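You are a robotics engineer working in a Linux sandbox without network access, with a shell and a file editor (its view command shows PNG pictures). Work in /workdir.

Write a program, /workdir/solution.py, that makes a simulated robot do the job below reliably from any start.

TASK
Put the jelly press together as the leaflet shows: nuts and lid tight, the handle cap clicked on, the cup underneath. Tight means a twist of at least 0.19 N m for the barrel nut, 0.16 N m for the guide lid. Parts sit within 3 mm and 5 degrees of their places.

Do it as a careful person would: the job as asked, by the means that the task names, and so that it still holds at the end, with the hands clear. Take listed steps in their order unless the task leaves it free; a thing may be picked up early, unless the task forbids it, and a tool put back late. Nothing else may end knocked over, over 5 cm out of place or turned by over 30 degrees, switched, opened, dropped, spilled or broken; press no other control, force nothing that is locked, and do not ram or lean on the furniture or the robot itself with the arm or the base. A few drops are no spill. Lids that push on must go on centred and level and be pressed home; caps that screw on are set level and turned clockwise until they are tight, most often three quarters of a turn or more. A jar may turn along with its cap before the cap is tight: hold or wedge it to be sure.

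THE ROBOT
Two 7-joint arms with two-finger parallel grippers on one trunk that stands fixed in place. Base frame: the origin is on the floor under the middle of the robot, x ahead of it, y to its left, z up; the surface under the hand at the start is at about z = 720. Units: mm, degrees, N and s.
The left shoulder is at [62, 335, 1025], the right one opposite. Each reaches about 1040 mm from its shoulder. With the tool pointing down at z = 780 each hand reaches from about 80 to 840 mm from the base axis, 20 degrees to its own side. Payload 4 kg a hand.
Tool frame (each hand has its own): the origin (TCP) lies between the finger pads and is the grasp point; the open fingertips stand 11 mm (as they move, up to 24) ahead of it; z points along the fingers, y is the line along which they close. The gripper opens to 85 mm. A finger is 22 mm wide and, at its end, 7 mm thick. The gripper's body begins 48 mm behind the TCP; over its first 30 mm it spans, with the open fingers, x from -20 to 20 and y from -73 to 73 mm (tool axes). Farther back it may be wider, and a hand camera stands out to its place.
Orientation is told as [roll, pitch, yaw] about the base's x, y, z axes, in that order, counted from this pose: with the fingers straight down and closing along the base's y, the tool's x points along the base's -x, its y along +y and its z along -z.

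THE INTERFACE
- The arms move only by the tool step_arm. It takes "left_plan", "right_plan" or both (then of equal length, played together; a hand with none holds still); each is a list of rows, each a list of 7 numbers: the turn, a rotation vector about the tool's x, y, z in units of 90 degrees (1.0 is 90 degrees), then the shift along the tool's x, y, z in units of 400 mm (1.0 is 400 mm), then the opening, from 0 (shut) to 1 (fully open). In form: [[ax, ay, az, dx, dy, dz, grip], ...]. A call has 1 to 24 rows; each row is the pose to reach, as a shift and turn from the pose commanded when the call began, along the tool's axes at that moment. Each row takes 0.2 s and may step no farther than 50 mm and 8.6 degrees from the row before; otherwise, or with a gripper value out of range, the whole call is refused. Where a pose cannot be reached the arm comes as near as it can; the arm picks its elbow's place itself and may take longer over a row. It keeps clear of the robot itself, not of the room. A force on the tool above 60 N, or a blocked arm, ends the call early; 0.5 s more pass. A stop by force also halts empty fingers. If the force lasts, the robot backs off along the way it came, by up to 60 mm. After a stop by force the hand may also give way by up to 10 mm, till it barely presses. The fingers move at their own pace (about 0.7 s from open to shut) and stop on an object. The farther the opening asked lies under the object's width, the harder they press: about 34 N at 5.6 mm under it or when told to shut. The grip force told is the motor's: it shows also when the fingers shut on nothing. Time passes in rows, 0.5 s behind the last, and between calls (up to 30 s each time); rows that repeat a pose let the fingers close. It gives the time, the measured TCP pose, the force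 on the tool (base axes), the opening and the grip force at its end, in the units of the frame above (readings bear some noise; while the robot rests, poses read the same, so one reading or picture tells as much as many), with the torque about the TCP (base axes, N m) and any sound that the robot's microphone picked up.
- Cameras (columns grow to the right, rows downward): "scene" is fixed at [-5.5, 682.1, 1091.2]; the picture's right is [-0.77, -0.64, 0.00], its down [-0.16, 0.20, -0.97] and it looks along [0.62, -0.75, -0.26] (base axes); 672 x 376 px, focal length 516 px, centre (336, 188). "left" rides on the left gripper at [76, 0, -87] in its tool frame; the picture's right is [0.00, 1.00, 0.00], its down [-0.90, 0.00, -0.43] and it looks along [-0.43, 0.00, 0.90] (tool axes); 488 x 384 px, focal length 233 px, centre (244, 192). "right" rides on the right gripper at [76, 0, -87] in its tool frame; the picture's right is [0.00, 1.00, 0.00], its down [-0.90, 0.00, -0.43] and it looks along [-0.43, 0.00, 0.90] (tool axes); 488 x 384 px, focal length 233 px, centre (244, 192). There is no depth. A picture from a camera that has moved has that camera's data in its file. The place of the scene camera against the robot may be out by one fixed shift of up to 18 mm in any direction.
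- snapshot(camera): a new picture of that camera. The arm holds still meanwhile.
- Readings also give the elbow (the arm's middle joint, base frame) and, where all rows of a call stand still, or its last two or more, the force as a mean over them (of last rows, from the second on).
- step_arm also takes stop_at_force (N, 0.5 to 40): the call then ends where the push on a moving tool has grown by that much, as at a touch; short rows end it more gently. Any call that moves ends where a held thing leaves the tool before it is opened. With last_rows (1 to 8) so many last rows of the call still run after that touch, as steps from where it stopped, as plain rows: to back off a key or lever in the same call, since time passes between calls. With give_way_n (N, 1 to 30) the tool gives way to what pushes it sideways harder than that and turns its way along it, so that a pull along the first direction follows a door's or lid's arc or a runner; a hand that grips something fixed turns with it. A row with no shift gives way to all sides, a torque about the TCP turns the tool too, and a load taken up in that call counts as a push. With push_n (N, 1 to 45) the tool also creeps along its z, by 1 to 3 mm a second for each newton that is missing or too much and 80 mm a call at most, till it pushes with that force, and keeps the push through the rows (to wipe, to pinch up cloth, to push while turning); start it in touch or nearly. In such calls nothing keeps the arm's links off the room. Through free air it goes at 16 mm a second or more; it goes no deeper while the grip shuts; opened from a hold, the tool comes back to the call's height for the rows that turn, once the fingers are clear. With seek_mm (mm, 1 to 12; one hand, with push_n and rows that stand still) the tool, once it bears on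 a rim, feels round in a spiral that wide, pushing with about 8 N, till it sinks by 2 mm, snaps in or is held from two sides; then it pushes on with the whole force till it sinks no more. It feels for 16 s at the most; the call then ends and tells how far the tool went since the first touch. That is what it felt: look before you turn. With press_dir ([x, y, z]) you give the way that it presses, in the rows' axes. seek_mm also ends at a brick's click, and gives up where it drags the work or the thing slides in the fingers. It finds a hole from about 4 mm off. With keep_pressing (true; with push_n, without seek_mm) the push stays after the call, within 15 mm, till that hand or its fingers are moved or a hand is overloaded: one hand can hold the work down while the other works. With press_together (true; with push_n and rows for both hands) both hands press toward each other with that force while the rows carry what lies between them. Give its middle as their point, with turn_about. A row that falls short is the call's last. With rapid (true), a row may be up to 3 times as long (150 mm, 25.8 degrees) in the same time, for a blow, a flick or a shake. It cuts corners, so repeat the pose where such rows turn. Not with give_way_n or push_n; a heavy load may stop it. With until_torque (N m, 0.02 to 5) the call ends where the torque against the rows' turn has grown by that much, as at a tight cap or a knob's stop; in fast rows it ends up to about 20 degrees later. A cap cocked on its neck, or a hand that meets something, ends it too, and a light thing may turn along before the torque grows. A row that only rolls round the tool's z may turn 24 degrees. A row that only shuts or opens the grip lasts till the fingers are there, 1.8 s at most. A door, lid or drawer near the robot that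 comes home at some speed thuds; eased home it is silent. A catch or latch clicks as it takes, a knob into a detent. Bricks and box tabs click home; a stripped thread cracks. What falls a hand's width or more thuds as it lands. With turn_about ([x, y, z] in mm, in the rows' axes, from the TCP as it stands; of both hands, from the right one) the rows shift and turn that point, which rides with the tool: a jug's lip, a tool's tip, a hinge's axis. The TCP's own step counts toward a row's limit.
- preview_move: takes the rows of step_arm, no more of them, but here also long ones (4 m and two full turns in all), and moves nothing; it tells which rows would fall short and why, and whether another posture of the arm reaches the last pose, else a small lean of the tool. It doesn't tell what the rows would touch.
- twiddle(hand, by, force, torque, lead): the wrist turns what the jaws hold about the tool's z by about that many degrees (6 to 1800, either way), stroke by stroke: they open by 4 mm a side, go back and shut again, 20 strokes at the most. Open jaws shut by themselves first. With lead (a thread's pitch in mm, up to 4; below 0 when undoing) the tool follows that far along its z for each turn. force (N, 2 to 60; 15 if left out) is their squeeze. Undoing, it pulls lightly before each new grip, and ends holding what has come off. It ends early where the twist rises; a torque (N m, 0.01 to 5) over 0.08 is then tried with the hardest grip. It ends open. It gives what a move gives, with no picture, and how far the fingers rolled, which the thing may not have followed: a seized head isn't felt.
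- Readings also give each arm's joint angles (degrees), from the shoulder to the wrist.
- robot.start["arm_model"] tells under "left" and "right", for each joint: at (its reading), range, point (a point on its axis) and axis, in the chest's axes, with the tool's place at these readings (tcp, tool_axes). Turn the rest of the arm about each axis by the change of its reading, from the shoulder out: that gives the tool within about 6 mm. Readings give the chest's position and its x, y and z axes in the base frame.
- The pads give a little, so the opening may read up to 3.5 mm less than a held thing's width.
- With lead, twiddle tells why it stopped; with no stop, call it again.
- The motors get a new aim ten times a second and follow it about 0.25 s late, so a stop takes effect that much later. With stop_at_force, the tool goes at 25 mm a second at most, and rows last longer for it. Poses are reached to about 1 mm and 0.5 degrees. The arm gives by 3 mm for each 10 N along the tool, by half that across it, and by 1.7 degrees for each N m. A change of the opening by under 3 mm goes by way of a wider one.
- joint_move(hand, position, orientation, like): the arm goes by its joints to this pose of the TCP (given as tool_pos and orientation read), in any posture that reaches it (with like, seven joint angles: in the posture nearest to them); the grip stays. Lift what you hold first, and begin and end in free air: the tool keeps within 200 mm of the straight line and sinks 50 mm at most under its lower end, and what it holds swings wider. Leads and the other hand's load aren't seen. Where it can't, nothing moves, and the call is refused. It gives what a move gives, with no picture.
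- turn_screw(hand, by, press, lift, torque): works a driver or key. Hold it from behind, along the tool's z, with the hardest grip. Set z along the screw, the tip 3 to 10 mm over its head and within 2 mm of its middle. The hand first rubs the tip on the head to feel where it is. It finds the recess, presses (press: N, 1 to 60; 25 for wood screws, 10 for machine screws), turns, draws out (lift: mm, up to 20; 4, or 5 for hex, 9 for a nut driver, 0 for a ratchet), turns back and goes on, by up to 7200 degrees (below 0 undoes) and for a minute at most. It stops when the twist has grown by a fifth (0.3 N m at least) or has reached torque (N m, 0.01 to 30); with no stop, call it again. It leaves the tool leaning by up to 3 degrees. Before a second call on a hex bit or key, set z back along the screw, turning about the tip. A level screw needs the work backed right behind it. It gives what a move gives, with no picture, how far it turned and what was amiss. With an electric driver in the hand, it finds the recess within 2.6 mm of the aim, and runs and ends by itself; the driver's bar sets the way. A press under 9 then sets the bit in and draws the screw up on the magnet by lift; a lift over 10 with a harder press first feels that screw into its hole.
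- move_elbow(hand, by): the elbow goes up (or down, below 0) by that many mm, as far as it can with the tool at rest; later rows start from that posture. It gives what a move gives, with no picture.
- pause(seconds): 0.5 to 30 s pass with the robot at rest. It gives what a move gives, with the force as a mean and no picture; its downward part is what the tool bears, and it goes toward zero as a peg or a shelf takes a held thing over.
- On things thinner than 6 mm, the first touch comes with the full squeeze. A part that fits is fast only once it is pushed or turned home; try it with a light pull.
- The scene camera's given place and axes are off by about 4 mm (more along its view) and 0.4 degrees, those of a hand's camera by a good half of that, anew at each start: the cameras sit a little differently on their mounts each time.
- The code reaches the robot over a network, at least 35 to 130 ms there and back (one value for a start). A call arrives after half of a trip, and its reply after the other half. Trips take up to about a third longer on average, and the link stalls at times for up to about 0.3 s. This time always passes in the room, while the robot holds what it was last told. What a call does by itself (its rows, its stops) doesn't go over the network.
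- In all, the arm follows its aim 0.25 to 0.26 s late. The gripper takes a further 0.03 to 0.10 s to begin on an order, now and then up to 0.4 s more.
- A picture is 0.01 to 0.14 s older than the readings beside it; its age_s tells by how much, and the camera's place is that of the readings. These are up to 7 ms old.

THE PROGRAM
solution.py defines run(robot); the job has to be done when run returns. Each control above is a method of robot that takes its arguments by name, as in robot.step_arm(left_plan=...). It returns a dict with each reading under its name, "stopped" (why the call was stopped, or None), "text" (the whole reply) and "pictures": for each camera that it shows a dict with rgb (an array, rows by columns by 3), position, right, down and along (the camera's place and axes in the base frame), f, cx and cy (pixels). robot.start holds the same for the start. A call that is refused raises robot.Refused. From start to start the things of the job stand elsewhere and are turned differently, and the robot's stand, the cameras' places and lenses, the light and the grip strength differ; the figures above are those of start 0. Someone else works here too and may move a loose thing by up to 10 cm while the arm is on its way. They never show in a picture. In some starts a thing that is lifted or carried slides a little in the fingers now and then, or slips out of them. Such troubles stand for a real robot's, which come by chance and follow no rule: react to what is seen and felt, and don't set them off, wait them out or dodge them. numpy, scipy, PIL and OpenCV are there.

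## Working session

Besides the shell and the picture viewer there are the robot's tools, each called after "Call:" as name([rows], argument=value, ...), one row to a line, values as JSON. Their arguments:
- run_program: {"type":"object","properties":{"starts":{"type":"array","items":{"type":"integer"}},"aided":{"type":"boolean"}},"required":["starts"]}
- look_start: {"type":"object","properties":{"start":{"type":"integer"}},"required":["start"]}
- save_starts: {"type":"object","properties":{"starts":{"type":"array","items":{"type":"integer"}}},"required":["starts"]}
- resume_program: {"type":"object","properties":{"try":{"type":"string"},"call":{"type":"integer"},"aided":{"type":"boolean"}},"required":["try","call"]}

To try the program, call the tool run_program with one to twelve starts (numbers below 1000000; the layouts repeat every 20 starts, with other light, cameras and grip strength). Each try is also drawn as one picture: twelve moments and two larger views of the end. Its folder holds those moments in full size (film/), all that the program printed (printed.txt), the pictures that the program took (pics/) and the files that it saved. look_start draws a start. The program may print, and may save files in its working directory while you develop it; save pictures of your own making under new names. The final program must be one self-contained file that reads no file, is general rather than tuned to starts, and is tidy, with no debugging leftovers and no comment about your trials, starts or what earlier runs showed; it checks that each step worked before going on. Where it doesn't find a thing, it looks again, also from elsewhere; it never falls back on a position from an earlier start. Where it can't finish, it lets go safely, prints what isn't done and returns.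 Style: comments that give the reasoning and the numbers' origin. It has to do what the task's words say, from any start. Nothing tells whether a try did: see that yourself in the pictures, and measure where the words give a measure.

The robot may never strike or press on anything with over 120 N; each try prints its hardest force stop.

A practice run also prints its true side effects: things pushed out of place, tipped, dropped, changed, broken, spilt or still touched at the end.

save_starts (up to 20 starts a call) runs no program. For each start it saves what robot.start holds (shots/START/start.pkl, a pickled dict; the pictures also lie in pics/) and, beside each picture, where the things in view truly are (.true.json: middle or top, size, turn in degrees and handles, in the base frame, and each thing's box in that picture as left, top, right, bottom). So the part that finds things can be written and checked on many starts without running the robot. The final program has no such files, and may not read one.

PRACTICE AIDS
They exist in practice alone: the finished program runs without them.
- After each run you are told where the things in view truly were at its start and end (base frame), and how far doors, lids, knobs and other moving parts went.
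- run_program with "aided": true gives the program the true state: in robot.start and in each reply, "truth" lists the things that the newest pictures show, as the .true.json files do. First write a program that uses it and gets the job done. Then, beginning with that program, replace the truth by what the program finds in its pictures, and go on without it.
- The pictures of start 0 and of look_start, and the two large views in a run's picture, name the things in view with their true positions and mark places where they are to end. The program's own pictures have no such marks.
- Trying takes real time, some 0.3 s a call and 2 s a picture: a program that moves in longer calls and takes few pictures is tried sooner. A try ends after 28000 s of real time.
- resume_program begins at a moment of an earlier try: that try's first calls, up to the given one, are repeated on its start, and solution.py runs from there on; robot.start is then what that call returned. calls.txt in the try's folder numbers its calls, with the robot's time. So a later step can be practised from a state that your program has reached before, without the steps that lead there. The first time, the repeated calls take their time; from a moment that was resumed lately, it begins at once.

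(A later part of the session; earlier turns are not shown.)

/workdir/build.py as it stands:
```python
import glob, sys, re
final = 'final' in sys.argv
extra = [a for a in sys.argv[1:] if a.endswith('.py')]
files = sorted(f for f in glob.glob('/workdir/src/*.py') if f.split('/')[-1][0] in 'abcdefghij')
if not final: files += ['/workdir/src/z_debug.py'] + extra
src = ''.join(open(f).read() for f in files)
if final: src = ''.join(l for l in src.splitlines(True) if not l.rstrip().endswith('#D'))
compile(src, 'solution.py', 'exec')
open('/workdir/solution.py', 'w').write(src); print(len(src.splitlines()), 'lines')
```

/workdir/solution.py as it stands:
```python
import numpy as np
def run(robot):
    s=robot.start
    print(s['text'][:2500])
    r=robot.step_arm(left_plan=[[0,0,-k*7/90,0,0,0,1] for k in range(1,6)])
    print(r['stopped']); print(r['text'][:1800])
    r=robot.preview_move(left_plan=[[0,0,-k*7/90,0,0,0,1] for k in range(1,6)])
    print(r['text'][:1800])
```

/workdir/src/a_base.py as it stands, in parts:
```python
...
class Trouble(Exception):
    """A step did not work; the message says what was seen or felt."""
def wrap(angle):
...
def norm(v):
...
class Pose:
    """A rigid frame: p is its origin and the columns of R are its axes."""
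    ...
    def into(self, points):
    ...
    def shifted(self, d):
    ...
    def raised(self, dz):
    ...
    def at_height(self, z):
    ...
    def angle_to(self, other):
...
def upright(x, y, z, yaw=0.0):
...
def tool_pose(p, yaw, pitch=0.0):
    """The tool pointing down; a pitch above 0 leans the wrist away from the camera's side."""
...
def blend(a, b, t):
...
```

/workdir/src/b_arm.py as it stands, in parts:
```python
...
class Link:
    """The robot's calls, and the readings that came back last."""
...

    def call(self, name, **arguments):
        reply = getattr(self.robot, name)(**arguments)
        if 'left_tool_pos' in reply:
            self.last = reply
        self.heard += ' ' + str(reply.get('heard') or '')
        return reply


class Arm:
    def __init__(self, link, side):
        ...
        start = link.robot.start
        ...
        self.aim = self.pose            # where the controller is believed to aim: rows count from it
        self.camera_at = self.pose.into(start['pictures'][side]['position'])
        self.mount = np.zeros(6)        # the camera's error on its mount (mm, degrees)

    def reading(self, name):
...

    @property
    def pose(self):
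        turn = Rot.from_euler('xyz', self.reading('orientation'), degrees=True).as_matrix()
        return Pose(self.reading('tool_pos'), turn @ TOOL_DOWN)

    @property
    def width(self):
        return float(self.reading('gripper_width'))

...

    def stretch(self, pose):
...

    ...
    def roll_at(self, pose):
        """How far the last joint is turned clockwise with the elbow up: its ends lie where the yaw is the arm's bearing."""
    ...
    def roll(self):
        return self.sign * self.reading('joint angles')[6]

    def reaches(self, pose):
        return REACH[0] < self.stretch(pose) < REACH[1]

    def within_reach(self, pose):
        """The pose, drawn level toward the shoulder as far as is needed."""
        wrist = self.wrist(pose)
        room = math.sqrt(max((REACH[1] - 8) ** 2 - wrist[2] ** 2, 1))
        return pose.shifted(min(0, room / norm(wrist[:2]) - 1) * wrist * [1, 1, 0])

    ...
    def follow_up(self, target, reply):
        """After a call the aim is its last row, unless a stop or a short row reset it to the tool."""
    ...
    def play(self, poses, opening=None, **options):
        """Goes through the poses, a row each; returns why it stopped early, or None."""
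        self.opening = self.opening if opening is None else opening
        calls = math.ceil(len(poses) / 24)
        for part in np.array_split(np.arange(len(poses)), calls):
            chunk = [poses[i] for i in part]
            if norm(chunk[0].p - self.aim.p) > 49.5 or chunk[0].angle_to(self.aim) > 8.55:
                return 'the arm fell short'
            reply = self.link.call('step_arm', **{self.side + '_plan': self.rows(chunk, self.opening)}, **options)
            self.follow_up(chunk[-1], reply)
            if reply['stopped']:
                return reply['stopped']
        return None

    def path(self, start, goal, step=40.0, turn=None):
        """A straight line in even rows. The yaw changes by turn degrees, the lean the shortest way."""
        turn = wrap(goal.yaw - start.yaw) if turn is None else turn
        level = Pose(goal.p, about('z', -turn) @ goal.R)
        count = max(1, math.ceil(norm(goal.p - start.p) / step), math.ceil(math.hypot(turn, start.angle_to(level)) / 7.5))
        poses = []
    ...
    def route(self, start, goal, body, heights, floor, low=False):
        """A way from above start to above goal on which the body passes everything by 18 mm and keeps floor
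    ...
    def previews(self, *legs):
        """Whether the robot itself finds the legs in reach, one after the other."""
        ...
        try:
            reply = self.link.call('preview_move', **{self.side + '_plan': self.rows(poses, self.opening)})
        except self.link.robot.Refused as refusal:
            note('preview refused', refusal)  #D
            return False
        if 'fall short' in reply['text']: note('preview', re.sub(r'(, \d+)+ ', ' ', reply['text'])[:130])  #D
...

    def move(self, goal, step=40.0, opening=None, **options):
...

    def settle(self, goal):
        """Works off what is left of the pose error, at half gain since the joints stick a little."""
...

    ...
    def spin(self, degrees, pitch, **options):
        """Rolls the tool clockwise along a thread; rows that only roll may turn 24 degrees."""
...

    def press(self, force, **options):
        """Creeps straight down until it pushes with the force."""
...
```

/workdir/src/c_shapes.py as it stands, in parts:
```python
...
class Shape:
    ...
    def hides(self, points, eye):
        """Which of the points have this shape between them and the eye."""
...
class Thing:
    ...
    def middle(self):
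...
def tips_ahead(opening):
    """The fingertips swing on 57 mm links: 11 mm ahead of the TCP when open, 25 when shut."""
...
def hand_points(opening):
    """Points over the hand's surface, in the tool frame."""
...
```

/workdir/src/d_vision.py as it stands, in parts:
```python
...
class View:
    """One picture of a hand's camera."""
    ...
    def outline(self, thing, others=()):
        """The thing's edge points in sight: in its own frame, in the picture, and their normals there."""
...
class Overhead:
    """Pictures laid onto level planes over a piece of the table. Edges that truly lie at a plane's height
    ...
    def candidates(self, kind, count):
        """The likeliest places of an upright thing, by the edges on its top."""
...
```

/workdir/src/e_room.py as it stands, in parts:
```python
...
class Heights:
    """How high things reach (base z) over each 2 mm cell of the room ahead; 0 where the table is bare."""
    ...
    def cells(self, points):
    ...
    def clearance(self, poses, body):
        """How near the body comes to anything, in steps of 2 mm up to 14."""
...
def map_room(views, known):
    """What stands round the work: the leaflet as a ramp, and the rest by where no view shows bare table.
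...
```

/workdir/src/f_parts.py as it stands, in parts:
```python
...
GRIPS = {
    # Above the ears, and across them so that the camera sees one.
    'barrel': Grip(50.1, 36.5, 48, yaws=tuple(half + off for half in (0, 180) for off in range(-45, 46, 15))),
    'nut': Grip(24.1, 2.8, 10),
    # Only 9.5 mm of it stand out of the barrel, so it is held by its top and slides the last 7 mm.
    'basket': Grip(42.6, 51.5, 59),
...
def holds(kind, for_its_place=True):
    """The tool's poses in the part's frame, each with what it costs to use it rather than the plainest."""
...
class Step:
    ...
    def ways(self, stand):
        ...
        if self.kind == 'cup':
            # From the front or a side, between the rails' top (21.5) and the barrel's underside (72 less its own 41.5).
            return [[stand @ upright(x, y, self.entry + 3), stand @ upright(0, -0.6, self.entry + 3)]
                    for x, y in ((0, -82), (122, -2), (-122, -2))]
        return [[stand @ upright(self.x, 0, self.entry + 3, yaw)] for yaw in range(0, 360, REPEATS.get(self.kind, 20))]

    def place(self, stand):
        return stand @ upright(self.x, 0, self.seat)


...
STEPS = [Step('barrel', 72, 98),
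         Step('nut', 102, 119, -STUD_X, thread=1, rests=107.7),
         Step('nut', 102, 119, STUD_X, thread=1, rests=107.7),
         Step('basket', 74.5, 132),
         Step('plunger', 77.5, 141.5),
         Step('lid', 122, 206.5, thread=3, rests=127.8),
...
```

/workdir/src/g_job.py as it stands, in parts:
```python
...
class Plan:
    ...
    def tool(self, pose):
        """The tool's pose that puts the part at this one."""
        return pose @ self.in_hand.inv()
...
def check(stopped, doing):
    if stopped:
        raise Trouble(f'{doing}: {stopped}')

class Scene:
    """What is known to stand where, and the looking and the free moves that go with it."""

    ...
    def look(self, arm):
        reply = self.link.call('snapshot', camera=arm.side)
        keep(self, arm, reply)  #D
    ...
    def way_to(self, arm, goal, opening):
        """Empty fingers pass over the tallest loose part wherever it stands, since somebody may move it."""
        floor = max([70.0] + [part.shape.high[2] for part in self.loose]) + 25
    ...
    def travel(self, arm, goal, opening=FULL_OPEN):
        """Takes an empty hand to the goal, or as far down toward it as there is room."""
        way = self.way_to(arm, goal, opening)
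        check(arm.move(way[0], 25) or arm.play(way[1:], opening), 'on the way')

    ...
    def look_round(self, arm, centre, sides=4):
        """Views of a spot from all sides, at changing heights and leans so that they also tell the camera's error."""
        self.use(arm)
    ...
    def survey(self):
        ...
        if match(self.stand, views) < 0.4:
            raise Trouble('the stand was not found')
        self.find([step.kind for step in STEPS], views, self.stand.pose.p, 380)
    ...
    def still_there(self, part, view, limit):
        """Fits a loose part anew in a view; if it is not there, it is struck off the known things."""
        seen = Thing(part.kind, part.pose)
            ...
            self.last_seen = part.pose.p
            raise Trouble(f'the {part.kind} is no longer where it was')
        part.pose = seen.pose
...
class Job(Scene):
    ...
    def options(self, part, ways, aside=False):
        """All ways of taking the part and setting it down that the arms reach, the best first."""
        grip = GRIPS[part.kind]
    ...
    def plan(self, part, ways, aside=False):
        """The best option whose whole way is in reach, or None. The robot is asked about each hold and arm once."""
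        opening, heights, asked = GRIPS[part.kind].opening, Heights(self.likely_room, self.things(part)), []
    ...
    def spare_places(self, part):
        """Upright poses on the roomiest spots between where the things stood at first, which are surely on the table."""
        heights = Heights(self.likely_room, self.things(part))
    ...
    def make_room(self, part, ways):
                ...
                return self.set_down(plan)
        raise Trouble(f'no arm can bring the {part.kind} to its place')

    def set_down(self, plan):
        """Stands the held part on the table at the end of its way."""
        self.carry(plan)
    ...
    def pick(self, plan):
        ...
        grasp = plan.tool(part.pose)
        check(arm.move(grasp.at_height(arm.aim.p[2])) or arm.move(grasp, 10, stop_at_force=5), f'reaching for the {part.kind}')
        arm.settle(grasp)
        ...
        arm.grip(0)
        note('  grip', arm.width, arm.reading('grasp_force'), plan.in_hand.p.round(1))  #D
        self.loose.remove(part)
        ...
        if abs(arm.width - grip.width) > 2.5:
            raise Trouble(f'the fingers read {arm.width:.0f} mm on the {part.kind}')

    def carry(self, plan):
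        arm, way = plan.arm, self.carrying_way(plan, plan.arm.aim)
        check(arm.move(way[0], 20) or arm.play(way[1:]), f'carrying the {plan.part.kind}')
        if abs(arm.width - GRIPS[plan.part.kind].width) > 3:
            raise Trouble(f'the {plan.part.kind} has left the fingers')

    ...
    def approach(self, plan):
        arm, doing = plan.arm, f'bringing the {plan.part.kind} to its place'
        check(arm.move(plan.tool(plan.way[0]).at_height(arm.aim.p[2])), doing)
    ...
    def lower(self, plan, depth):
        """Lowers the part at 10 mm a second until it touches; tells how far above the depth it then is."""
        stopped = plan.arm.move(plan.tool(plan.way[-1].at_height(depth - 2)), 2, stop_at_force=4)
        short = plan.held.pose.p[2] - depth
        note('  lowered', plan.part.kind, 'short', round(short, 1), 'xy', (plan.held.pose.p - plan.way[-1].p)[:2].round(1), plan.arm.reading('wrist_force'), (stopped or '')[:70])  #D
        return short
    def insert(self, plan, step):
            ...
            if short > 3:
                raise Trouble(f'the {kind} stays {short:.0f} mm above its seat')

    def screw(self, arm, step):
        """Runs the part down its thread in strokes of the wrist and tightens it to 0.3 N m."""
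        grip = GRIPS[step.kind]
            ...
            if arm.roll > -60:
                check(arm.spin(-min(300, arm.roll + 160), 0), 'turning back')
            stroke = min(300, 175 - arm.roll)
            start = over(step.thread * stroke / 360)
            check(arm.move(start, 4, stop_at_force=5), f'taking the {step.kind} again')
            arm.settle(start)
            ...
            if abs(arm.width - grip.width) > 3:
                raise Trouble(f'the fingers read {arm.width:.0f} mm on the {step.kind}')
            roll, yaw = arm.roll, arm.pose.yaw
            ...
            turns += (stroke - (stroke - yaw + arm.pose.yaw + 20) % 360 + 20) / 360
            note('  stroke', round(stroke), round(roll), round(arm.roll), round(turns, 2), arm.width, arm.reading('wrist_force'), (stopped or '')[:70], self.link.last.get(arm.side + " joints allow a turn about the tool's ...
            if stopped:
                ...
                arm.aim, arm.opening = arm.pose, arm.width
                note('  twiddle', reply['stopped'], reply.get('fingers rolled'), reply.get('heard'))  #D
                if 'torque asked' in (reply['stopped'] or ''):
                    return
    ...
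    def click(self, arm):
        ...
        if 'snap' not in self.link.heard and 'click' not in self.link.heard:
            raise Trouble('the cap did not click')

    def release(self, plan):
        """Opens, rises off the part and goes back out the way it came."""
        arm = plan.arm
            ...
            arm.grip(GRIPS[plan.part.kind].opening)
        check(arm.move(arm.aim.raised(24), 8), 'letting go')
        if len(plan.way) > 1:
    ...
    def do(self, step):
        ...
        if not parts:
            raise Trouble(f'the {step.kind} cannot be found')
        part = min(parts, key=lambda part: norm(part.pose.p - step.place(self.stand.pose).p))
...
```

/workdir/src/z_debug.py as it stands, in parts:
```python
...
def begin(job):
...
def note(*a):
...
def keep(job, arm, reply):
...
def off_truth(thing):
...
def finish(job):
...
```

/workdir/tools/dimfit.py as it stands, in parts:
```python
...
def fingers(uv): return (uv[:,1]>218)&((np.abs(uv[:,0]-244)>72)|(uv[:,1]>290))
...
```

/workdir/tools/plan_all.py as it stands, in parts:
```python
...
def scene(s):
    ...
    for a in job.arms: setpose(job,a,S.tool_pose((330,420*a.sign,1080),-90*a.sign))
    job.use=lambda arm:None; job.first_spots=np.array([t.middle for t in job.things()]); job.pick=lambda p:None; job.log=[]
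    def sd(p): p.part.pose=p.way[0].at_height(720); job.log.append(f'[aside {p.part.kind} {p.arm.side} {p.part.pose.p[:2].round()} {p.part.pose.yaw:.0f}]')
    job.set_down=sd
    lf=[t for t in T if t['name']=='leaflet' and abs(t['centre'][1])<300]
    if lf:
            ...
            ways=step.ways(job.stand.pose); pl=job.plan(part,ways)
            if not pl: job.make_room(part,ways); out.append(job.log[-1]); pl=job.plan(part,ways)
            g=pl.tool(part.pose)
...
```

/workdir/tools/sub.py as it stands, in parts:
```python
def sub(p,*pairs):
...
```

```bash
cd /workdir && cp -r src src_v1 && cat tools/sub.py && python3 - <<'EOF'
import sys; sys.path.insert(0,'tools')
from sub import sub
sub('b_arm.py',
("""    def call(self, name, **arguments):
        reply = getattr(self.robot, name)(**arguments)
""","""    def call(self, name, **arguments):
        try:
            reply = getattr(self.robot, name)(**arguments)
        except self.robot.Refused as refusal:
            raise Trouble(f'{name} was refused: {refusal}') from None
"""),
("""    def reaches(self, pose):""","""    @property
    def twisted(self):
        \"\"\"Whether the upper arm has swung back over the shoulder, so that the first joint works near its end.\"\"\"
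        first, second = self.reading('joint angles')[:2]
        return second < 0 or abs(first) > 120

    def reaches(self, pose):"""),
("""    def within_reach(self, pose):""","""    def within_reach(self, pose, reach=REACH[1] - 8):"""),
("max((REACH[1] - 8) ** 2 -","max(reach ** 2 -"),
("""        self.opening = self.opening if opening is None else opening
        calls = math.ceil(len(poses) / 24)
        for part in np.array_split(np.arange(len(poses)), calls):
            chunk = [poses[i] for i in part]
            if norm(chunk[0].p - self.aim.p) > 49.5 or chunk[0].angle_to(self.aim) > 8.55:
                return 'the arm fell short'
            reply = self.link.call('step_arm', **{self.side + '_plan': self.rows(chunk, self.opening)}, **options)
            self.follow_up(chunk[-1], reply)
            if reply['stopped']:
                return reply['stopped']
        return None
""","""        self.opening = self.opening if opening is None else opening
        poses = list(poses)
        while poses:
            chunk, at = [], self.aim
            while poses and len(chunk) < 24:
                rows = math.ceil(max(norm(poses[0].p - at.p) / 48, at.angle_to(poses[0]) / 8.4))     # the limits of a row
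                at = poses.pop(0) if rows <= 1 else blend(at, poses[0], 1 / rows)
                chunk.append(at)
            reply = self.link.call('step_arm', **{self.side + '_plan': self.rows(chunk, self.opening)}, **options)
            self.follow_up(at, reply)
            if reply['stopped']:
                return reply['stopped']
            if norm(self.pose.p - at.p) > 7 or self.pose.angle_to(at) > 4:
                note('SHORT', self.pose.p, at.p.round(), round(self.pose.angle_to(at)), self.reading('joint angles'), [l for l in reply['text'].splitlines() if 'reach' in l])  #D
                return 'the arm fell short'
        return None
"""),
("""        try:
            reply = self.link.call('preview_move', **{self.side + '_plan': self.rows(poses, self.opening)})
        except self.link.robot.Refused as refusal:
""","""        try:
            reply = self.link.call('preview_move', **{self.side + '_plan': self.rows(poses, self.opening)})
        except Trouble as refusal:
"""),
("""    def settle(self, goal):""","""    def follow(self, route, opening=None):
        \"\"\"Rises to a route's start, straight up as far as the arm stretches, and goes along it.\"\"\"
        rise = [self.within_reach(pose, REACH[1] + 5) for pose in self.path(self.aim, route[0], 22)]
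        return self.play(rise) or self.play(route[1:], opening)

    def untwist(self, goal):
        \"\"\"Goes to a pose high in free air by the joints, into the posture with the elbow up and ahead.\"\"\"
        like = [-self.sign * self.bearing(goal), 15, 0, 85, 0, 80, self.sign * self.roll_at(goal)]
        self.link.call('joint_move', hand=self.side, position=goal.p.tolist(), like=like,
                       orientation=Rot.from_matrix(goal.R @ TOOL_DOWN).as_euler('xyz', degrees=True).tolist())
        self.aim = self.pose
        note('untwisted', self.side, self.pose.p, self.reading('joint angles'))  #D

    def settle(self, goal):"""),
)
sub('f_parts.py',
("""            # From the front or a side, between the rails' top (21.5) and the barrel's underside (72 less its own 41.5).
            return [[stand @ upright(x, y, self.entry + 3), stand @ upright(0, -0.6, self.entry + 3)]
                    for x, y in ((0, -82), (122, -2), (-122, -2))]
""","""            # From the front or a side, between the rails' top (21.5) and the barrel's underside (72 less its own
            # 41.5), to 4 mm before the stop at the back.
            return [[stand @ upright(x, y, self.entry + 4), stand @ upright(0, -4, self.entry + 4)]
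                    for x, y in ((0, -82), (122, -4), (-122, -4))]
"""),
("""    def place(self, stand):
        return stand @ upright(self.x, 0, self.seat)
""","""    def place(self, stand, height=None):
        return stand @ upright(self.x, 0, height or self.seat)
"""),
)
EOF
cat > src/g_scene.py <<'EOF'


# ---------------------------------------------------------------- what stands where

def check(stopped, doing):
    if stopped:
        raise Trouble(f'{doing}: {stopped}')


class Scene:
    """What is known to stand where, and the looking and the free moves that go with it."""

    def __init__(self, robot):
        self.link = Link(robot)
        self.arms = [Arm(self.link, 'left'), Arm(self.link, 'right')]
        self.busy = None                # the arm at work; the other one is parked
        self.stand, self.loose, self.built = None, [], []
        self.room = self.likely_room = Heights()
        self.first_spots = None         # where the things stood when they were first seen
        self.lost_at = None             # where a part was when it went missing

    def things(self, but=None):
        return [thing for thing in [self.stand, *self.loose, *self.built] if thing and thing is not but]

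    def missing(self):
        kinds = [step.kind for step in STEPS]
        for thing in self.loose + self.built:
            kinds.remove(thing.kind)
        return kinds

    def look(self, arm):
        reply = self.link.call('snapshot', camera=arm.side)
        keep(self, arm, reply)  #D
        return View(reply['pictures'][arm.side], arm)

    def way_to(self, arm, goal, opening):
        """Empty fingers pass over the tallest loose part wherever it stands, since somebody may move it."""
        floor = max([70.0] + [SHAPES[step.kind].high[2] for step in STEPS[len(self.built):]]) + 25
        return arm.route(arm.aim, goal, hand_points(opening), Heights(self.likely_room, self.things()), floor)

    def travel(self, arm, goal, opening=FULL_OPEN):
        """Takes an empty hand to the goal, or as far down toward it as there is room."""
        check(arm.follow(self.way_to(arm, goal, opening), opening), 'on the way')

    def park(self, arm):
        """Above the leaflet's top, out of the other arm's way, and so far out that the upper arm still leans ahead."""
        goal = tool_pose((440, 480 * arm.sign, 1080), -90 * arm.sign)
        if arm.twisted:
            self.travel(arm, arm.within_reach(arm.aim.at_height(goal.p[2])))
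            arm.untwist(goal)
        if norm(arm.pose.p - goal.p) > 30:
            self.travel(arm, goal)

    def use(self, arm):
        self.park(self.arms[arm is self.arms[0]])
        if arm.twisted:
            self.park(arm)
        self.busy = arm

    def arm_for(self, spot):
        """The arm at work if it reaches high over the spot with ease, else the nearer one."""
        pose = tool_pose((*spot[:2], TABLE_Z + 250), 0)
        return min(self.arms, key=lambda arm: max(arm.stretch(pose), 695) - 0.1 * (arm is self.busy))

    def overview(self, arm):
        """Two views from 350 mm above the table, which cover what the arm reaches on its side."""
        self.use(arm)
        views = []
        for x, y, yaw in ((390, 130, 15), (570, 175, 25)):
            self.travel(arm, tool_pose((x, 50 + arm.sign * y, 1070), arm.sign * yaw))
            views.append(self.look(arm))
        return views

    def look_round(self, arm, centre, sides=4):
        """Views of a spot from all sides, at changing heights and leans so that they also tell the camera's error."""
        self.use(arm)
        views, bearing = [], arm.bearing(tool_pose(centre, 0))
        for k, (height, pitch) in enumerate(((230, -12), (190, 10), (230, 10), (190, -12))[:sides]):
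            yaw = bearing + arm.sign * (k + 0.5) * 360 / sides
            goal = tool_pose(upright(*centre[:2], TABLE_Z, yaw).out((-30, 0, height)), yaw, pitch)
            for _ in range(3):      # drawn toward the shoulder, it may have to rise again
                goal = arm.within_reach(goal.at_height(self.way_to(arm, goal, FULL_OPEN)[-1].p[2]))
            arm.follow(self.way_to(arm, goal, FULL_OPEN), FULL_OPEN)       # a view from short of the goal will do too
            views.append(self.look(arm))
        return views

    def survey(self):
        """Finds the stand from above, then looks round it with both hands for the parts and for the room."""
        left, right = self.arms
        views = self.overview(left) + self.overview(right)
        found = Overhead(views, TABLE_Z, (520, 50), 360).candidates('stand', 4)
        for stand in found:
            fit(stand, views, reaches=(8, 6, 4, 3, 2))
        stand = max(found, key=lambda stand: match(stand, views))
        note('stand', [round(match(s, views), 2) for s in found], stand.pose.p, stand.pose.yaw)  #D
        self.move_stand(stand)
        self.loose = []
        views += self.look_round(right, stand.pose.p) + self.look_round(left, stand.pose.p)
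        stand = Thing('stand', stand.pose)
        fit(stand, views, self.built, reaches=(6, 4, 3, 2, 1.5), calibrate=self.arms)
        note('stand', round(match(stand, views, self.built), 2), off_truth(stand), [a.mount.round(2) for a in self.arms])  #D
        if match(stand, views, self.built) < 0.4:
            raise Trouble('the stand was not found')
        self.move_stand(stand)
        self.find(views, stand.pose.p, 380)
        self.room, self.likely_room = map_room(views, self.things())
        if self.first_spots is None:
            self.first_spots = np.array([thing.middle for thing in self.things()])
        return views

    def move_stand(self, stand):
        """The stand isn't fixed to the table; what is built on it goes along."""
        for thing in self.built:
            thing.pose = stand.pose @ self.stand.pose.inv() @ thing.pose
        self.stand = stand

    def check_stand(self, views, held=()):
        """A single view gives the stand to about 1.2 mm, so only a greater shift of a stud is taken as a move."""
        stand, others = Thing('stand', self.stand.pose), [*held, *self.built, *self.loose]
        fit(stand, views, others, reaches=(6, 4, 3, 2, 1.5))
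        studs = [(-STUD_X, 0, 0), (STUD_X, 0, 0)]
        shift = np.linalg.norm(stand.pose.out(studs) - self.stand.pose.out(studs), axis=1).max()
        note('  stand', round(match(stand, views, others), 2), round(shift, 1), off_truth(stand), 'was', off_truth(self.stand))  #D
        if match(stand, views, others) < 0.4:
            raise Trouble('the stand is no longer where it was')
        if shift > 2:
            self.move_stand(stand)

    def find(self, views, centre, half):
        """Adds the missing parts that the views show on the table to the loose ones, the best matches first."""
        known = self.things()
        overhead = Overhead(views, TABLE_Z, centre, half, behind=[self.stand])
        found = [thing for kind in sorted(set(self.missing())) for thing in overhead.candidates(kind, 5)]
        for thing in found:
            fit(thing, views, [self.stand], reaches=(4, 2.5, 1.5))
        for score, thing in sorted(((match(thing, views, known), thing) for thing in found), key=lambda pair: -pair[0]):
            points = thing.pose.out(thing.shape.points)
            free = all(other.gap(points).min() > -2 and thing.gap(other.middle) > 0 for other in self.things())
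            if score > 0.33 and thing.kind in self.missing() and free:
                self.loose.append(thing)
                note('found', thing.kind, round(score, 2), thing.pose.p.round(), off_truth(thing))  #D

    def lose(self, part):
        self.loose.remove(part)
        self.lost_at = part.pose.p

    def still_there(self, part, view, limit):
        """Fits a loose part anew in a view; if it is not there, it is struck off the known things."""
        seen = Thing(part.kind, part.pose)
        fit(seen, [view], self.things(part), reaches=(5, 3, 2, 1.5))
        score = match(seen, [view], self.things(part))
        note('  sees', part.kind, round(score, 2), (seen.pose.p - part.pose.p).round(1), off_truth(seen))  #D
        if score < 0.25 or norm(seen.pose.p - part.pose.p) > limit:
            self.lose(part)
            raise Trouble(f'the {part.kind} is no longer where it was')
        part.pose = seen.pose

    def check_loose(self, views, but=None):
        """Strikes off the loose parts whose places are in plain sight and do not show them."""
        for part in [part for part in self.loose if part is not but]:
            seen, others = Thing(part.kind, part.pose), self.things(part)
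            if sum(len(view.outline(seen, others)[0]) for view in views) > 30:
                fit(seen, views, others, reaches=(3, 2))
                if match(seen, views, others) < 0.22:
                    note('  gone', part.kind, round(match(seen, views, others), 2), off_truth(part))  #D
                    self.lose(part)
EOF
cat > src/h_job.py <<'EOF'


# ---------------------------------------------------------------- planning how to move a part

@dataclass(eq=False)
class Plan:
    arm: Arm
    part: Thing
    in_hand: Pose           # the part's pose in the tool frame
    way: list               # the part's poses from above its place to where it is lowered
    trail: tuple = ()       # those that it has passed, by which the hand can get out again

    def tool(self, pose):
        """The tool's pose that puts the part at this one."""
        return pose @ self.in_hand.inv()

    @property
    def held(self):
        return Thing(self.part.kind, self.arm.pose @ self.in_hand)

    @property
    def in_fingers(self):
        return self.arm.opening < 1 and abs(self.arm.width - GRIPS[self.part.kind].width) < 3

    def body(self):
        return np.vstack([hand_points(GRIPS[self.part.kind].width), self.in_hand.out(self.part.shape.points)])


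class Planner(Scene):
    def __init__(self, robot):
        super().__init__(robot)
        self.failed = []        # plans that went wrong: others are preferred to their like

    def options(self, part, ways, aside=False):
        """All ways of taking the part and setting it down that the arms reach, the best first."""
        grip = GRIPS[part.kind]
        costs, grasps = zip(*((cost, part.pose @ tool) for cost, tool in holds(part.kind, not aside)))
        hand = hand_points(grip.opening)
        sure, likely = (Heights(room, self.things(part)).clearance(grasps, hand) for room in (self.room, self.likely_room))
        top = part.pose.out(part.shape.points[part.shape.points[:, 2] > grip.tips][::4])
        options = []
        for cost, grasp, room, likely_room in zip(costs, grasps, sure, likely):
            if room < 2:
                continue
            # Room round the hand counts most, then sight of the part, an easy posture and a short way.
            hidden = self.stand.shape.hides(self.stand.pose.into(top), self.stand.pose.into(grasp.out(CAMERA_AT))).mean()
            cost += 40 / room + (14 - likely_room) / 7 + 5 * hidden
            in_hand = grasp.inv() @ part.pose
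            for arm in [arm for arm in self.arms if arm.reaches(grasp)]:
                tried = sum(3 for failed, pose in self.failed if failed is arm and pose.angle_to(grasp) < 40 and norm(pose.p - grasp.p) < 30)
                for way in ways:
                    plan = Plan(arm, part, in_hand, way)
                    tools = [grasp] + [plan.tool(pose) for pose in way]
                    if all(map(arm.reaches, tools)):
                        rolls = [arm.roll] + [arm.roll_at(tool) for tool in tools]
                        strain = max(0, max(map(arm.stretch, tools)) - 660) / 30 + max(0, np.abs(rolls[1:]).max() - 135) / 20
                        effort = np.abs(np.diff(rolls)).sum() / 300 + (norm(arm.pose.p - grasp.p) + norm(grasp.p - tools[1].p)) / 600
                        options.append((cost + tried + strain + effort + norm(way[-1].p - way[0].p) / 40, plan))
        return [plan for _, plan in sorted(options, key=lambda option: option[0])]

    def carrying_way(self, plan, start, heights=None):
        """Low, so that a part that slips doesn't fall far, but over any part whose place isn't known."""
        heights = heights or Heights(self.likely_room, self.things(plan.part))
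        unknown = self.missing()
        if plan.part not in self.loose:
            unknown.remove(plan.part.kind)
        floor = 20 + max([0] + [SHAPES[kind].high[2] for kind in unknown])
        return plan.arm.route(start, plan.tool(plan.way[0]), plan.body(), heights, floor, low=True)

    def plan(self, part, ways, aside=False):
        """The best option whose whole way is in reach, or None. The robot is asked about each hold and arm once."""
        opening, heights, asked = GRIPS[part.kind].opening, Heights(self.likely_room, self.things(part)), []
        for plan in self.options(part, ways, aside)[:1500]:
            arm, grasp = plan.arm, plan.tool(part.pose)
            if (arm, plan.in_hand) in asked or aside and heights.clearance([plan.tool(plan.way[0])], hand_points(opening)) < 10:
                continue
            legs = [[grasp] + self.carrying_way(plan, grasp, heights), [plan.tool(pose) for pose in plan.way]]
            if all(map(arm.reaches, legs[0])):
                asked.append((arm, plan.in_hand))
                if arm.reaches(self.way_to(arm, grasp, opening)[-1]):
                    self.use(arm)
                    if arm.previews(self.way_to(arm, grasp, opening), *legs):
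                        return plan
            if len(asked) == 30:
                break
        return None

    def spare_places(self, part):
        """Upright poses on the roomiest spots between where the things stood at first, which are surely on the table."""
        heights = Heights(self.likely_room, self.things(part))
        inside = np.zeros(heights.grid.shape, np.uint8)
        cv2.fillConvexPoly(inside, cv2.convexHull(heights.cells(self.first_spots).astype(np.int32)), 1)
        room = cv2.distanceTransform(np.uint8(heights.grid == 0), cv2.DIST_L2, 5) * inside
        places = []
        for _ in range(6):
            row, column = np.unravel_index(np.argmax(room), room.shape)
            cv2.circle(room, (int(column), int(row)), 20, 0, -1)
            spot = Heights.CORNER + Heights.CELL * np.array([column, row])
            for yaw in range(0, 360, 30):
                pose = upright(*spot, TABLE_Z, yaw)
                places.append(pose.shifted(-pose.R @ (part.shape.middle * [1, 1, 0])))
        return [pose for pose, room in zip(places, heights.clearance(places, part.shape.points)) if room > 12]

    def plan_room(self, part, ways):
        """A plan to move a part that no hand can take to its place from where it stands, or the neighbour in its way."""
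        def possible(moved, pose):
            stood, moved.pose = moved.pose, pose
            options = self.options(part, ways[::max(1, len(ways) // 4)])
            moved.pose = stood
            return bool(options)

        for moved in sorted(self.loose, key=lambda other: other.gap(part.pose.out(part.shape.points)).min())[:4]:
            places = [pose for pose in self.spare_places(moved) if possible(moved, pose)]
            plan = self.plan(moved, [[pose.raised(4)] for pose in places], aside=True)
            if plan:
                note('aside', moved.kind, plan.arm.side, plan.way[0].p.round(), round(plan.way[0].yaw))  #D
                return plan
        raise Trouble(f'no arm can bring the {part.kind} to its place')


# ---------------------------------------------------------------- handling a part

class Handler(Planner):
    def __init__(self, robot):
        super().__init__(robot)
        self.under_way = None       # the plan that is being carried out

    def pick(self, plan):
        """Looks from above and again with the fingers round the part, then shuts them."""
        arm, part, grip = plan.arm, plan.part, GRIPS[plan.part.kind]
        note(part.kind, arm.side, 'at', part.pose.p.round(), 'yaw', round(plan.tool(part.pose).yaw), 'to', round(plan.tool(plan.way[0]).yaw), 'pitch', round(math.degrees(math.asin(plan.tool(part.pose).R[2, 0]))), arm.reading('joint angles'))  #D
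        self.under_way = plan
        self.travel(arm, plan.tool(part.pose), grip.opening)
        self.still_there(part, self.look(arm), 8)
        grasp = plan.tool(part.pose)
        check(arm.move(grasp.at_height(arm.aim.p[2])) or arm.move(grasp, 10, stop_at_force=5), f'reaching for the {part.kind}')
        arm.settle(grasp)
        view = self.look(arm)
        self.still_there(part, view, 4)
        plan.in_hand = Pose(arm.pose.into(part.pose.p) * [1, 0, 1], plan.in_hand.R)     # the pads centre it
        arm.grip(0)
        note('  grip', arm.width, arm.reading('grasp_force'), plan.in_hand.p.round(1))  #D
        self.check_loose([view], but=part)
        self.loose.remove(part)
        if not plan.in_fingers:
            raise Trouble(f'the fingers read {arm.width:.0f} mm on the {part.kind}')

    def carry(self, plan):
        check(plan.arm.follow(self.carrying_way(plan, plan.arm.aim)), f'carrying the {plan.part.kind}')
        if not plan.in_fingers:
            raise Trouble(f'the {plan.part.kind} has left the fingers')

    def check_hold(self, plan):
        """Between flat pads a part can sink and tilt by its weight, and a round one can roll; a picture tells."""
        arm, kind = plan.arm, plan.part.kind
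        view, held = self.look(arm), plan.held
        across = arm.pose.R[:, 1]
        axes = np.array([np.cross(across, held.pose.R[:, 2]), across, held.pose.R[:, 2]]).T
        reaches, turn = (8, 6, 4, 3, 2, 1.5), 3 if kind == 'barrel' else 0
        if turn:
            fit(held, [view], freedom=(0, 0, 0, 0, 0, turn), axes=axes, reaches=reaches)
        slid = Thing(kind, held.pose)
        fit(slid, [view], freedom=(0, 0, 6, 0, 4, turn), axes=axes, reaches=reaches)
        note('  hold', round(match(held, [view]), 2), round(match(slid, [view]), 2), 'shift', ((slid.pose.p - held.pose.p) @ axes).round(1), 'turn', (Rot.from_matrix(slid.pose.R @ held.pose.R.T).as_rotvec(degrees=True) @ axes).round(1), 'true', off_truth(held), 'slid', off_truth(slid))  #D
        # The fit itself is good to about 1.5 mm, and a part does not rise in the fingers.
        if match(slid, [view]) > match(held, [view]) + 0.08 and slid.middle[2] < held.middle[2] - 1:
            held = slid
        plan.in_hand = arm.pose.inv() @ held.pose
        return view

    def approach(self, plan):
        arm, doing = plan.arm, f'bringing the {plan.part.kind} to its place'
        check(arm.move(plan.tool(plan.way[0]).at_height(arm.aim.p[2])), doing)
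        for pose in plan.way:
            check(arm.move(plan.tool(pose), 4, stop_at_force=4), doing)
            arm.settle(plan.tool(pose))
            plan.trail += (pose,)

    def lower(self, plan, depth):
        """Lowers the part at 10 mm a second until it touches; tells how far above the depth it then is."""
        stopped = plan.arm.move(plan.tool(plan.way[-1].at_height(depth - 2)), 2, stop_at_force=4)
        short = plan.held.pose.p[2] - depth
        note('  lowered', plan.part.kind, 'short', round(short, 1), 'xy', (plan.held.pose.p - plan.way[-1].p)[:2].round(1), plan.arm.reading('wrist_force'), (stopped or '')[:70])  #D
        if not plan.in_fingers:
            raise Trouble(f'the {plan.part.kind} has left the fingers')
        return short

    def release(self, plan):
        """Opens, rises off the part and goes back out the way it came."""
        arm = plan.arm
        arm.grip(GRIPS[plan.part.kind].opening)
        self.under_way = None
        check(arm.move(arm.aim.raised(24), 8), 'letting go')
        if len(plan.way) > 1 and plan.trail:
            check(arm.move(plan.tool(plan.trail[0]).at_height(arm.aim.p[2]), 20), 'letting go')

    def set_down(self, plan):
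        """Stands the held part on the table at the end of its way."""
        self.carry(plan)
        self.check_hold(plan)
        self.approach(plan)
        self.lower(plan, TABLE_Z)
        plan.part.pose = plan.way[-1].at_height(TABLE_Z)
        self.loose.append(plan.part)
        self.release(plan)

    def let_go(self):
        """After a trouble: a part that is still held goes back to where it was taken from."""
        plan, self.under_way = self.under_way, None
        if plan is None:
            if self.busy and self.busy.opening < 1:
                self.busy.grip(min(FULL_OPEN, self.busy.width + 10))
            return
        self.failed.append((plan.arm, plan.tool(plan.part.pose)))
        if plan.in_fingers:
            try:
                for pose in reversed(plan.trail):
                    check(plan.arm.move(plan.tool(pose), 8), f'drawing the {plan.part.kind} back')
                plan.way, plan.trail = [plan.part.pose.raised(4)], ()
                return self.set_down(plan)
            except Trouble as trouble:
                print(trouble)
        if plan.in_fingers:
            plan.arm.move(plan.tool(plan.held.pose.at_height(TABLE_Z - 2)), 4, stop_at_force=3)
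        if plan.arm.opening < 1:
            self.lost_at = plan.held.pose.p
            self.release(plan)


# ---------------------------------------------------------------- the job

class Job(Handler):
    def __init__(self, robot):
        super().__init__(robot)
        self.done = 0           # how many of the steps are finished
        self.turns = 0.0        # how far the part of the present step has been screwed down

    def seated(self, step, views):
        """The step's part if the views show it in its place, else None."""
        others, best = self.things(), None
        for height, yaw in itertools.product({step.seat, step.rests or step.seat}, range(0, 180, 15) if step.kind == 'bar' else [0]):
            seen = Thing(step.kind, step.place(self.stand.pose, height) @ upright(0, 0, 0, yaw))
            fit(seen, views, others, freedom=(0.3, 0.3, 0.3, 0, 0, 10), reaches=(4, 2.5, 1.5))
            score = match(seen, views, others)
            best = max(best or (score, seen), (score, seen), key=lambda pair: pair[0])
        note('  seated', step.kind, round(best[0], 2), round(wrap(best[1].pose.yaw - self.stand.pose.yaw), 1), off_truth(best[1]))  #D
        return best[1] if best[0] > 0.33 else None

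    def take_stock(self):
        """Looks round where a part went missing, then round the stand, then over the whole table."""
        step = STEPS[self.done]
        if self.lost_at is not None:
            spot, self.lost_at = self.lost_at, None
            views = self.look_round(self.arm_for(spot), spot, 3)
            self.check_loose(views)
            self.find(views, spot, 170)
            if not self.missing():
                return
        views = self.survey()
        if len(self.built) == self.done and step.kind in self.missing():
            self.built += filter(None, [self.seated(step, views)])

    def insert(self, plan, step):
        arm, kind = plan.arm, step.kind
        view, stood = self.check_hold(plan), self.stand.pose
        if kind != 'cup':       # which is held too far out for the stand to be in sight
            self.check_stand([view], [plan.held])
            plan.way = [self.stand.pose @ stood.inv() @ pose for pose in plan.way]
        self.approach(plan)
        depth = TABLE_Z + (step.rests or step.seat)
        if kind == 'basket':
            tips = plan.in_hand.into(hand_points(GRIPS[kind].width))[:, 2].min()
            depth = max(depth, TABLE_Z + step.entry + 3 - tips)
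        # A part that is caught on what should guide it stands 7.5 mm too high or more.
        if self.lower(plan, depth) > 5:
            arm.press(6, seek_mm=4)
            plan.way[-1] = plan.way[-1].shifted((plan.held.pose.p - plan.way[-1].p) * [1, 1, 0])
            short = self.lower(plan, depth)
            if short > 5:
                raise Trouble(f'the {kind} stays {short:.0f} mm above its seat')
        if kind == 'cup':
            # Just off the base, it is slid back between the rails until it touches the stop.
            arm.move(arm.aim.raised(1.5))
            stopped = arm.move(arm.aim.shifted(9 * self.stand.pose.R[:, 1]), 0.6, stop_at_force=2.5)
            note('  home', stopped, self.stand.pose.into(plan.held.pose.p).round(1), arm.reading('wrist_force'))  #D
            plan.way[-1] = plan.held.pose.shifted(-0.6 * self.stand.pose.R[:, 1])
            self.lower(plan, depth)

    def put(self, step):
        """Brings the step's part from the table to its place and looks that it is there."""
        parts = [part for part in self.loose if part.kind == step.kind]
        if not parts:
            raise Trouble(f'the {step.kind} cannot be found')
        part = min(parts, key=lambda part: norm(part.pose.p - step.place(self.stand.pose).p))
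        ways = step.ways(self.stand.pose)
        plan = self.plan(part, ways)
        if not plan:
            plan = self.plan_room(part, ways)
            self.pick(plan)
            self.set_down(plan)
            plan = self.plan(part, ways)
        if not plan:
            raise Trouble(f'no arm can bring the {part.kind} to its place')
        self.pick(plan)
        self.carry(plan)
        self.link.heard, self.turns = '', 0.0
        self.insert(plan, step)
        self.built.append(Thing(step.kind, step.place(self.stand.pose, step.rests)))
        self.release(plan)
        self.travel(plan.arm, plan.arm.aim.raised(30), GRIPS[step.kind].opening)
        placed = self.built.pop()
        if not self.seated(step, [self.look(plan.arm)]):
            raise Trouble(f'the {step.kind} does not show in its place')
        self.built.append(placed)

    def come_over(self, spot, opening):
        """Brings an empty hand above a spot on the press; gives the arm, and its upright pose at a height there."""
        arm = self.arm_for(spot)
        self.use(arm)

        def over(height):
            return tool_pose((*spot[:2], TABLE_Z + height), arm.aim.yaw)

        self.travel(arm, over(0).at_height(spot[2]), opening)
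        return arm, over

    def screw(self, step):
        """Runs the part down its thread in strokes of the wrist and tightens it to 0.3 N m."""
        grip, needed = GRIPS[step.kind], (step.rests - step.seat) / step.thread
        opening = grip.width + 10
        # The nut's knurl stays between the pads all the way down; over the lid the palm keeps 2 mm off the rod.
        lowest = step.seat + 29.5 if step.kind == 'nut' else 160.6
        arm, over = self.come_over(step.place(self.stand.pose).p, opening)
        for _ in range(round(2 * needed) + 4):
            if arm.roll > -60:
                check(arm.spin(-min(300, arm.roll + 160), 0), 'turning back')
            stroke = min(300, 175 - arm.roll)
            start = over(lowest + step.thread * stroke / 360)
            check(arm.move(start.at_height(arm.aim.p[2])) or arm.move(start, 4, stop_at_force=5), f'taking the {step.kind} again')
            arm.settle(start)
            arm.grip(0)
            if abs(arm.width - grip.width) > 3:
                raise Trouble(f'the fingers read {arm.width:.0f} mm on the {step.kind}')
            roll, yaw = arm.roll, arm.pose.yaw
            stopped = arm.spin(stroke, step.thread, until_torque=0.08)
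            self.turns += (stroke - (stroke - yaw + arm.pose.yaw + 20) % 360 + 20) / 360
            note('  stroke', round(stroke), round(roll), round(arm.roll), round(self.turns, 2), arm.width, arm.reading('wrist_force'), (stopped or '')[:70], self.link.last.get(arm.side + " joints allow a turn about the tool's z of"))  #D
            if stopped and self.turns > needed - 0.4:
                reply = self.link.call('twiddle', hand=arm.side, by=60, lead=step.thread, torque=0.3)
                arm.aim, arm.opening = arm.pose, arm.width
                note('  twiddle', reply['stopped'], reply.get('fingers rolled'), reply.get('heard'))  #D
                if 'torque asked' in (reply['stopped'] or ''):
                    arm.grip(opening)
                    return
            arm.grip(opening)
        raise Trouble(f'the {step.kind} is not tight on its seat after {self.turns:.1f} turns')

    def click(self, step):
        """Presses the cap with the shut fingertips, a little harder each time, until it is heard to take."""
        arm, over = self.come_over(step.place(self.stand.pose).p, 0)
        touch = step.rests + SHAPES['cap'].high[2] + tips_ahead(0)
        check(arm.move(over(touch + 4), 4, stop_at_force=4), 'coming down on the cap')
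        arm.settle(over(touch + 4))
        arm.move(over(touch - 2), 1, stop_at_force=3)
        note('  touch', round(arm.pose.p[2] - TABLE_Z - touch, 1))  #D
        for force in (15, 22, 30):
            arm.press(force)
            if 'snap' in self.link.heard or 'click' in self.link.heard:
                return check(arm.move(arm.aim.raised(20), 8), 'letting go')
        raise Trouble('the cap did not click')

    def square_bar(self, bar, skew):
        """Takes the bar beside the cap and turns it about the rod until it lies along the studs."""
        grip = GRIPS['bar']
        arm = self.arm_for(bar.pose.p)
        self.use(arm)
        grasp = min((bar.pose @ grip.tool((28, 0), yaw, 0) for yaw in grip.yaws), key=lambda pose: abs(arm.roll_at(pose)))
        self.travel(arm, grasp, grip.opening)
        check(arm.move(grasp, 4, stop_at_force=4), 'reaching for the bar')
        arm.grip(0)
        turned = [bar.pose @ upright(0, 0, 0, -turn) @ bar.pose.inv() @ grasp for turn in np.linspace(0, skew, 2 + round(abs(skew) / 3))]
        check(arm.play(turned), 'turning the bar')
        arm.grip(grip.opening)

    def inspect(self):
        """Looks at the finished press from all sides."""
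        views = self.look_round(self.arm_for(self.stand.pose.p), self.stand.pose.p)
        self.check_stand(views)
        built = self.built
        for k, step in enumerate(STEPS):
            self.built = built[:k] + built[k + 1:]
            seen = self.seated(step, views)
            self.built = built
            skew = wrap(2 * (seen.pose.yaw - self.stand.pose.yaw)) / 2 if seen else 0
            if step.kind == 'bar' and abs(skew) > 2.5:
                self.square_bar(seen, skew)
                return False
        return True

    def go_on(self):
        """Does what is next; tells whether the job is finished."""
        if self.done == len(STEPS):
            return self.inspect()
        step = STEPS[self.done]
        if self.first_spots is None or self.missing():
            self.take_stock()
        if len(self.built) == self.done:
            self.put(step)
        if step.thread:
            self.screw(step)
        if step.kind == 'cap':
            self.click(step)
        self.built[-1].pose = step.place(self.stand.pose)
        self.done += 1
        return False

    def work(self):
        """Each step has four tries; after a trouble the hand lets go safely and the robot looks again."""
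        tries = 0
        while tries < 4:
            done = self.done
            try:
                self.let_go()
                if self.go_on():
                    return True
            except Trouble as trouble:
                print(trouble)
                note('TROUBLE', trouble, [(a.side, a.pose.p, a.width) for a in self.arms])  #D
            tries = tries + 1 if self.done == done else 0
        return False


def run(robot):
    job = Job(robot)
    begin(job)  #D
    try:
        finished = job.work()
    finally:
        finish(job)  #D
    job.let_go()
    for arm in job.arms:
        job.park(arm)
    print('The press is put together.' if finished else 'Not done: ' + ', '.join(step.kind for step in STEPS[job.done:]))
EOF
rm src/g_job.py; python3 build.py
```

```text
def sub(p,*pairs):
    p='/workdir/src/'+p; s=open(p).read()
    for a,b in pairs:
        assert s.count(a)==1,(p,a,s.count(a)); s=s.replace(a,b)
    open(p,'w').write(s)
1453 lines
```

```bash
cd /workdir && python3 - <<'EOF'
import sys; sys.path.insert(0,'tools')
from sub import sub
sub('g_scene.py',
("""        self.lost_at = None             # where a part was when it went missing
""","""        self.surveyed = False           # whether the stand's place can be relied on
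        self.doubt = None               # a spot where a part went missing or something went wrong
"""),
("""        left, right = self.arms
        views = self.overview""","""        left, right = self.arms
        self.surveyed = False
        views = self.overview"""),
("""            self.first_spots = np.array([thing.middle for thing in self.things()])
""","""            self.first_spots = np.array([thing.middle for thing in self.things()])
        self.surveyed = True
"""),
("""        if match(stand, views, others) < 0.4:
            raise""","""        if match(stand, views, others) < 0.4:
            self.surveyed = False
            raise"""),
("self.lost_at = part.pose.p","self.doubt = part.pose.p"),
)
sub('h_job.py',
("""        self.failed.append((plan.arm, plan.tool(plan.part.pose)))
""","""        self.failed.append((plan.arm, plan.tool(plan.part.pose)))
        self.doubt = plan.held.pose.p
"""),
("""            self.lost_at = plan.held.pose.p
            self.release(plan)""","""            self.release(plan)"""),
("""        step = STEPS[self.done]
        if self.lost_at is not None:
            spot, self.lost_at = self.lost_at, None
            views""","""        step, spot, self.doubt = STEPS[self.done], self.doubt, None
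        if self.surveyed and spot is not None:
            views"""),
("""        if self.first_spots is None or self.missing():
""","""        if not self.surveyed or self.doubt is not None or self.missing():
"""),
("""            if stopped and self.turns > needed - 0.4:
                reply = self.link.call('twiddle', hand=arm.side, by=60, lead=step.thread, torque=0.3)
                arm.aim, arm.opening = arm.pose, arm.width
                note('  twiddle', reply['stopped'], reply.get('fingers rolled'), reply.get('heard'))  #D
                if 'torque asked' in (reply['stopped'] or ''):
                    arm.grip(opening)
                    return
            arm.grip(opening)
""","""            tight = stopped and 'torque asked' in arm.twiddle(60, step.thread, torque=0.3)
            if tight and self.turns < needed - 0.4:
                # Tight too soon, so it sits askew on its thread: it is undone and let settle.
                arm.twiddle(-360 * (self.turns + 0.4), -step.thread)
                tight, self.turns = False, 0.0
            arm.grip(opening)
            if tight:
                return
"""),
("""            tries = tries + 1 if self.done == done else 0
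""","""            tries = tries + 1 if self.done == done else 0
            self.surveyed &= tries < 2
"""),
)
sub('b_arm.py',
("""    def press(self""","""    def twiddle(self, degrees, pitch, **options):
        reply = self.link.call('twiddle', hand=self.side, by=float(degrees), lead=pitch, **options)
        self.aim, self.opening = self.pose, self.width
        note('  twiddle', reply['stopped'], reply.get('fingers rolled'), reply.get('heard'))  #D
        return reply['stopped'] or ''

    def press(self"""))
EOF
python3 build.py; sed -i 's/job.pick=lambda p:None; //; s/    job.set_down=sd//' tools/plan_all.py; sed -i "s/if not pl: job.make_room(part,ways); out/if not pl: job.sd(job.plan_room(part,ways)); out/; s/^    lf=\[t for/    job.sd=sd; lf=[t for/" tools/plan_all.py; python3 tools/plan_all.py 1 16
```

```text
1463 lines
1  barr:L-10 nut:L+0 nut:L+0 bask:L+0 plun:R+0 lid:R+0 bar:L+0 cap:L+0 [aside cup left [327.  31.] 120] cup:R-14 7s
16  barr:L+0 nut:L+0 nut:L+0 bask:L+0 plun:L+0 lid:R+0 bar:R-30/c2 cap:L-10/c12 cup:L-14 3s
```

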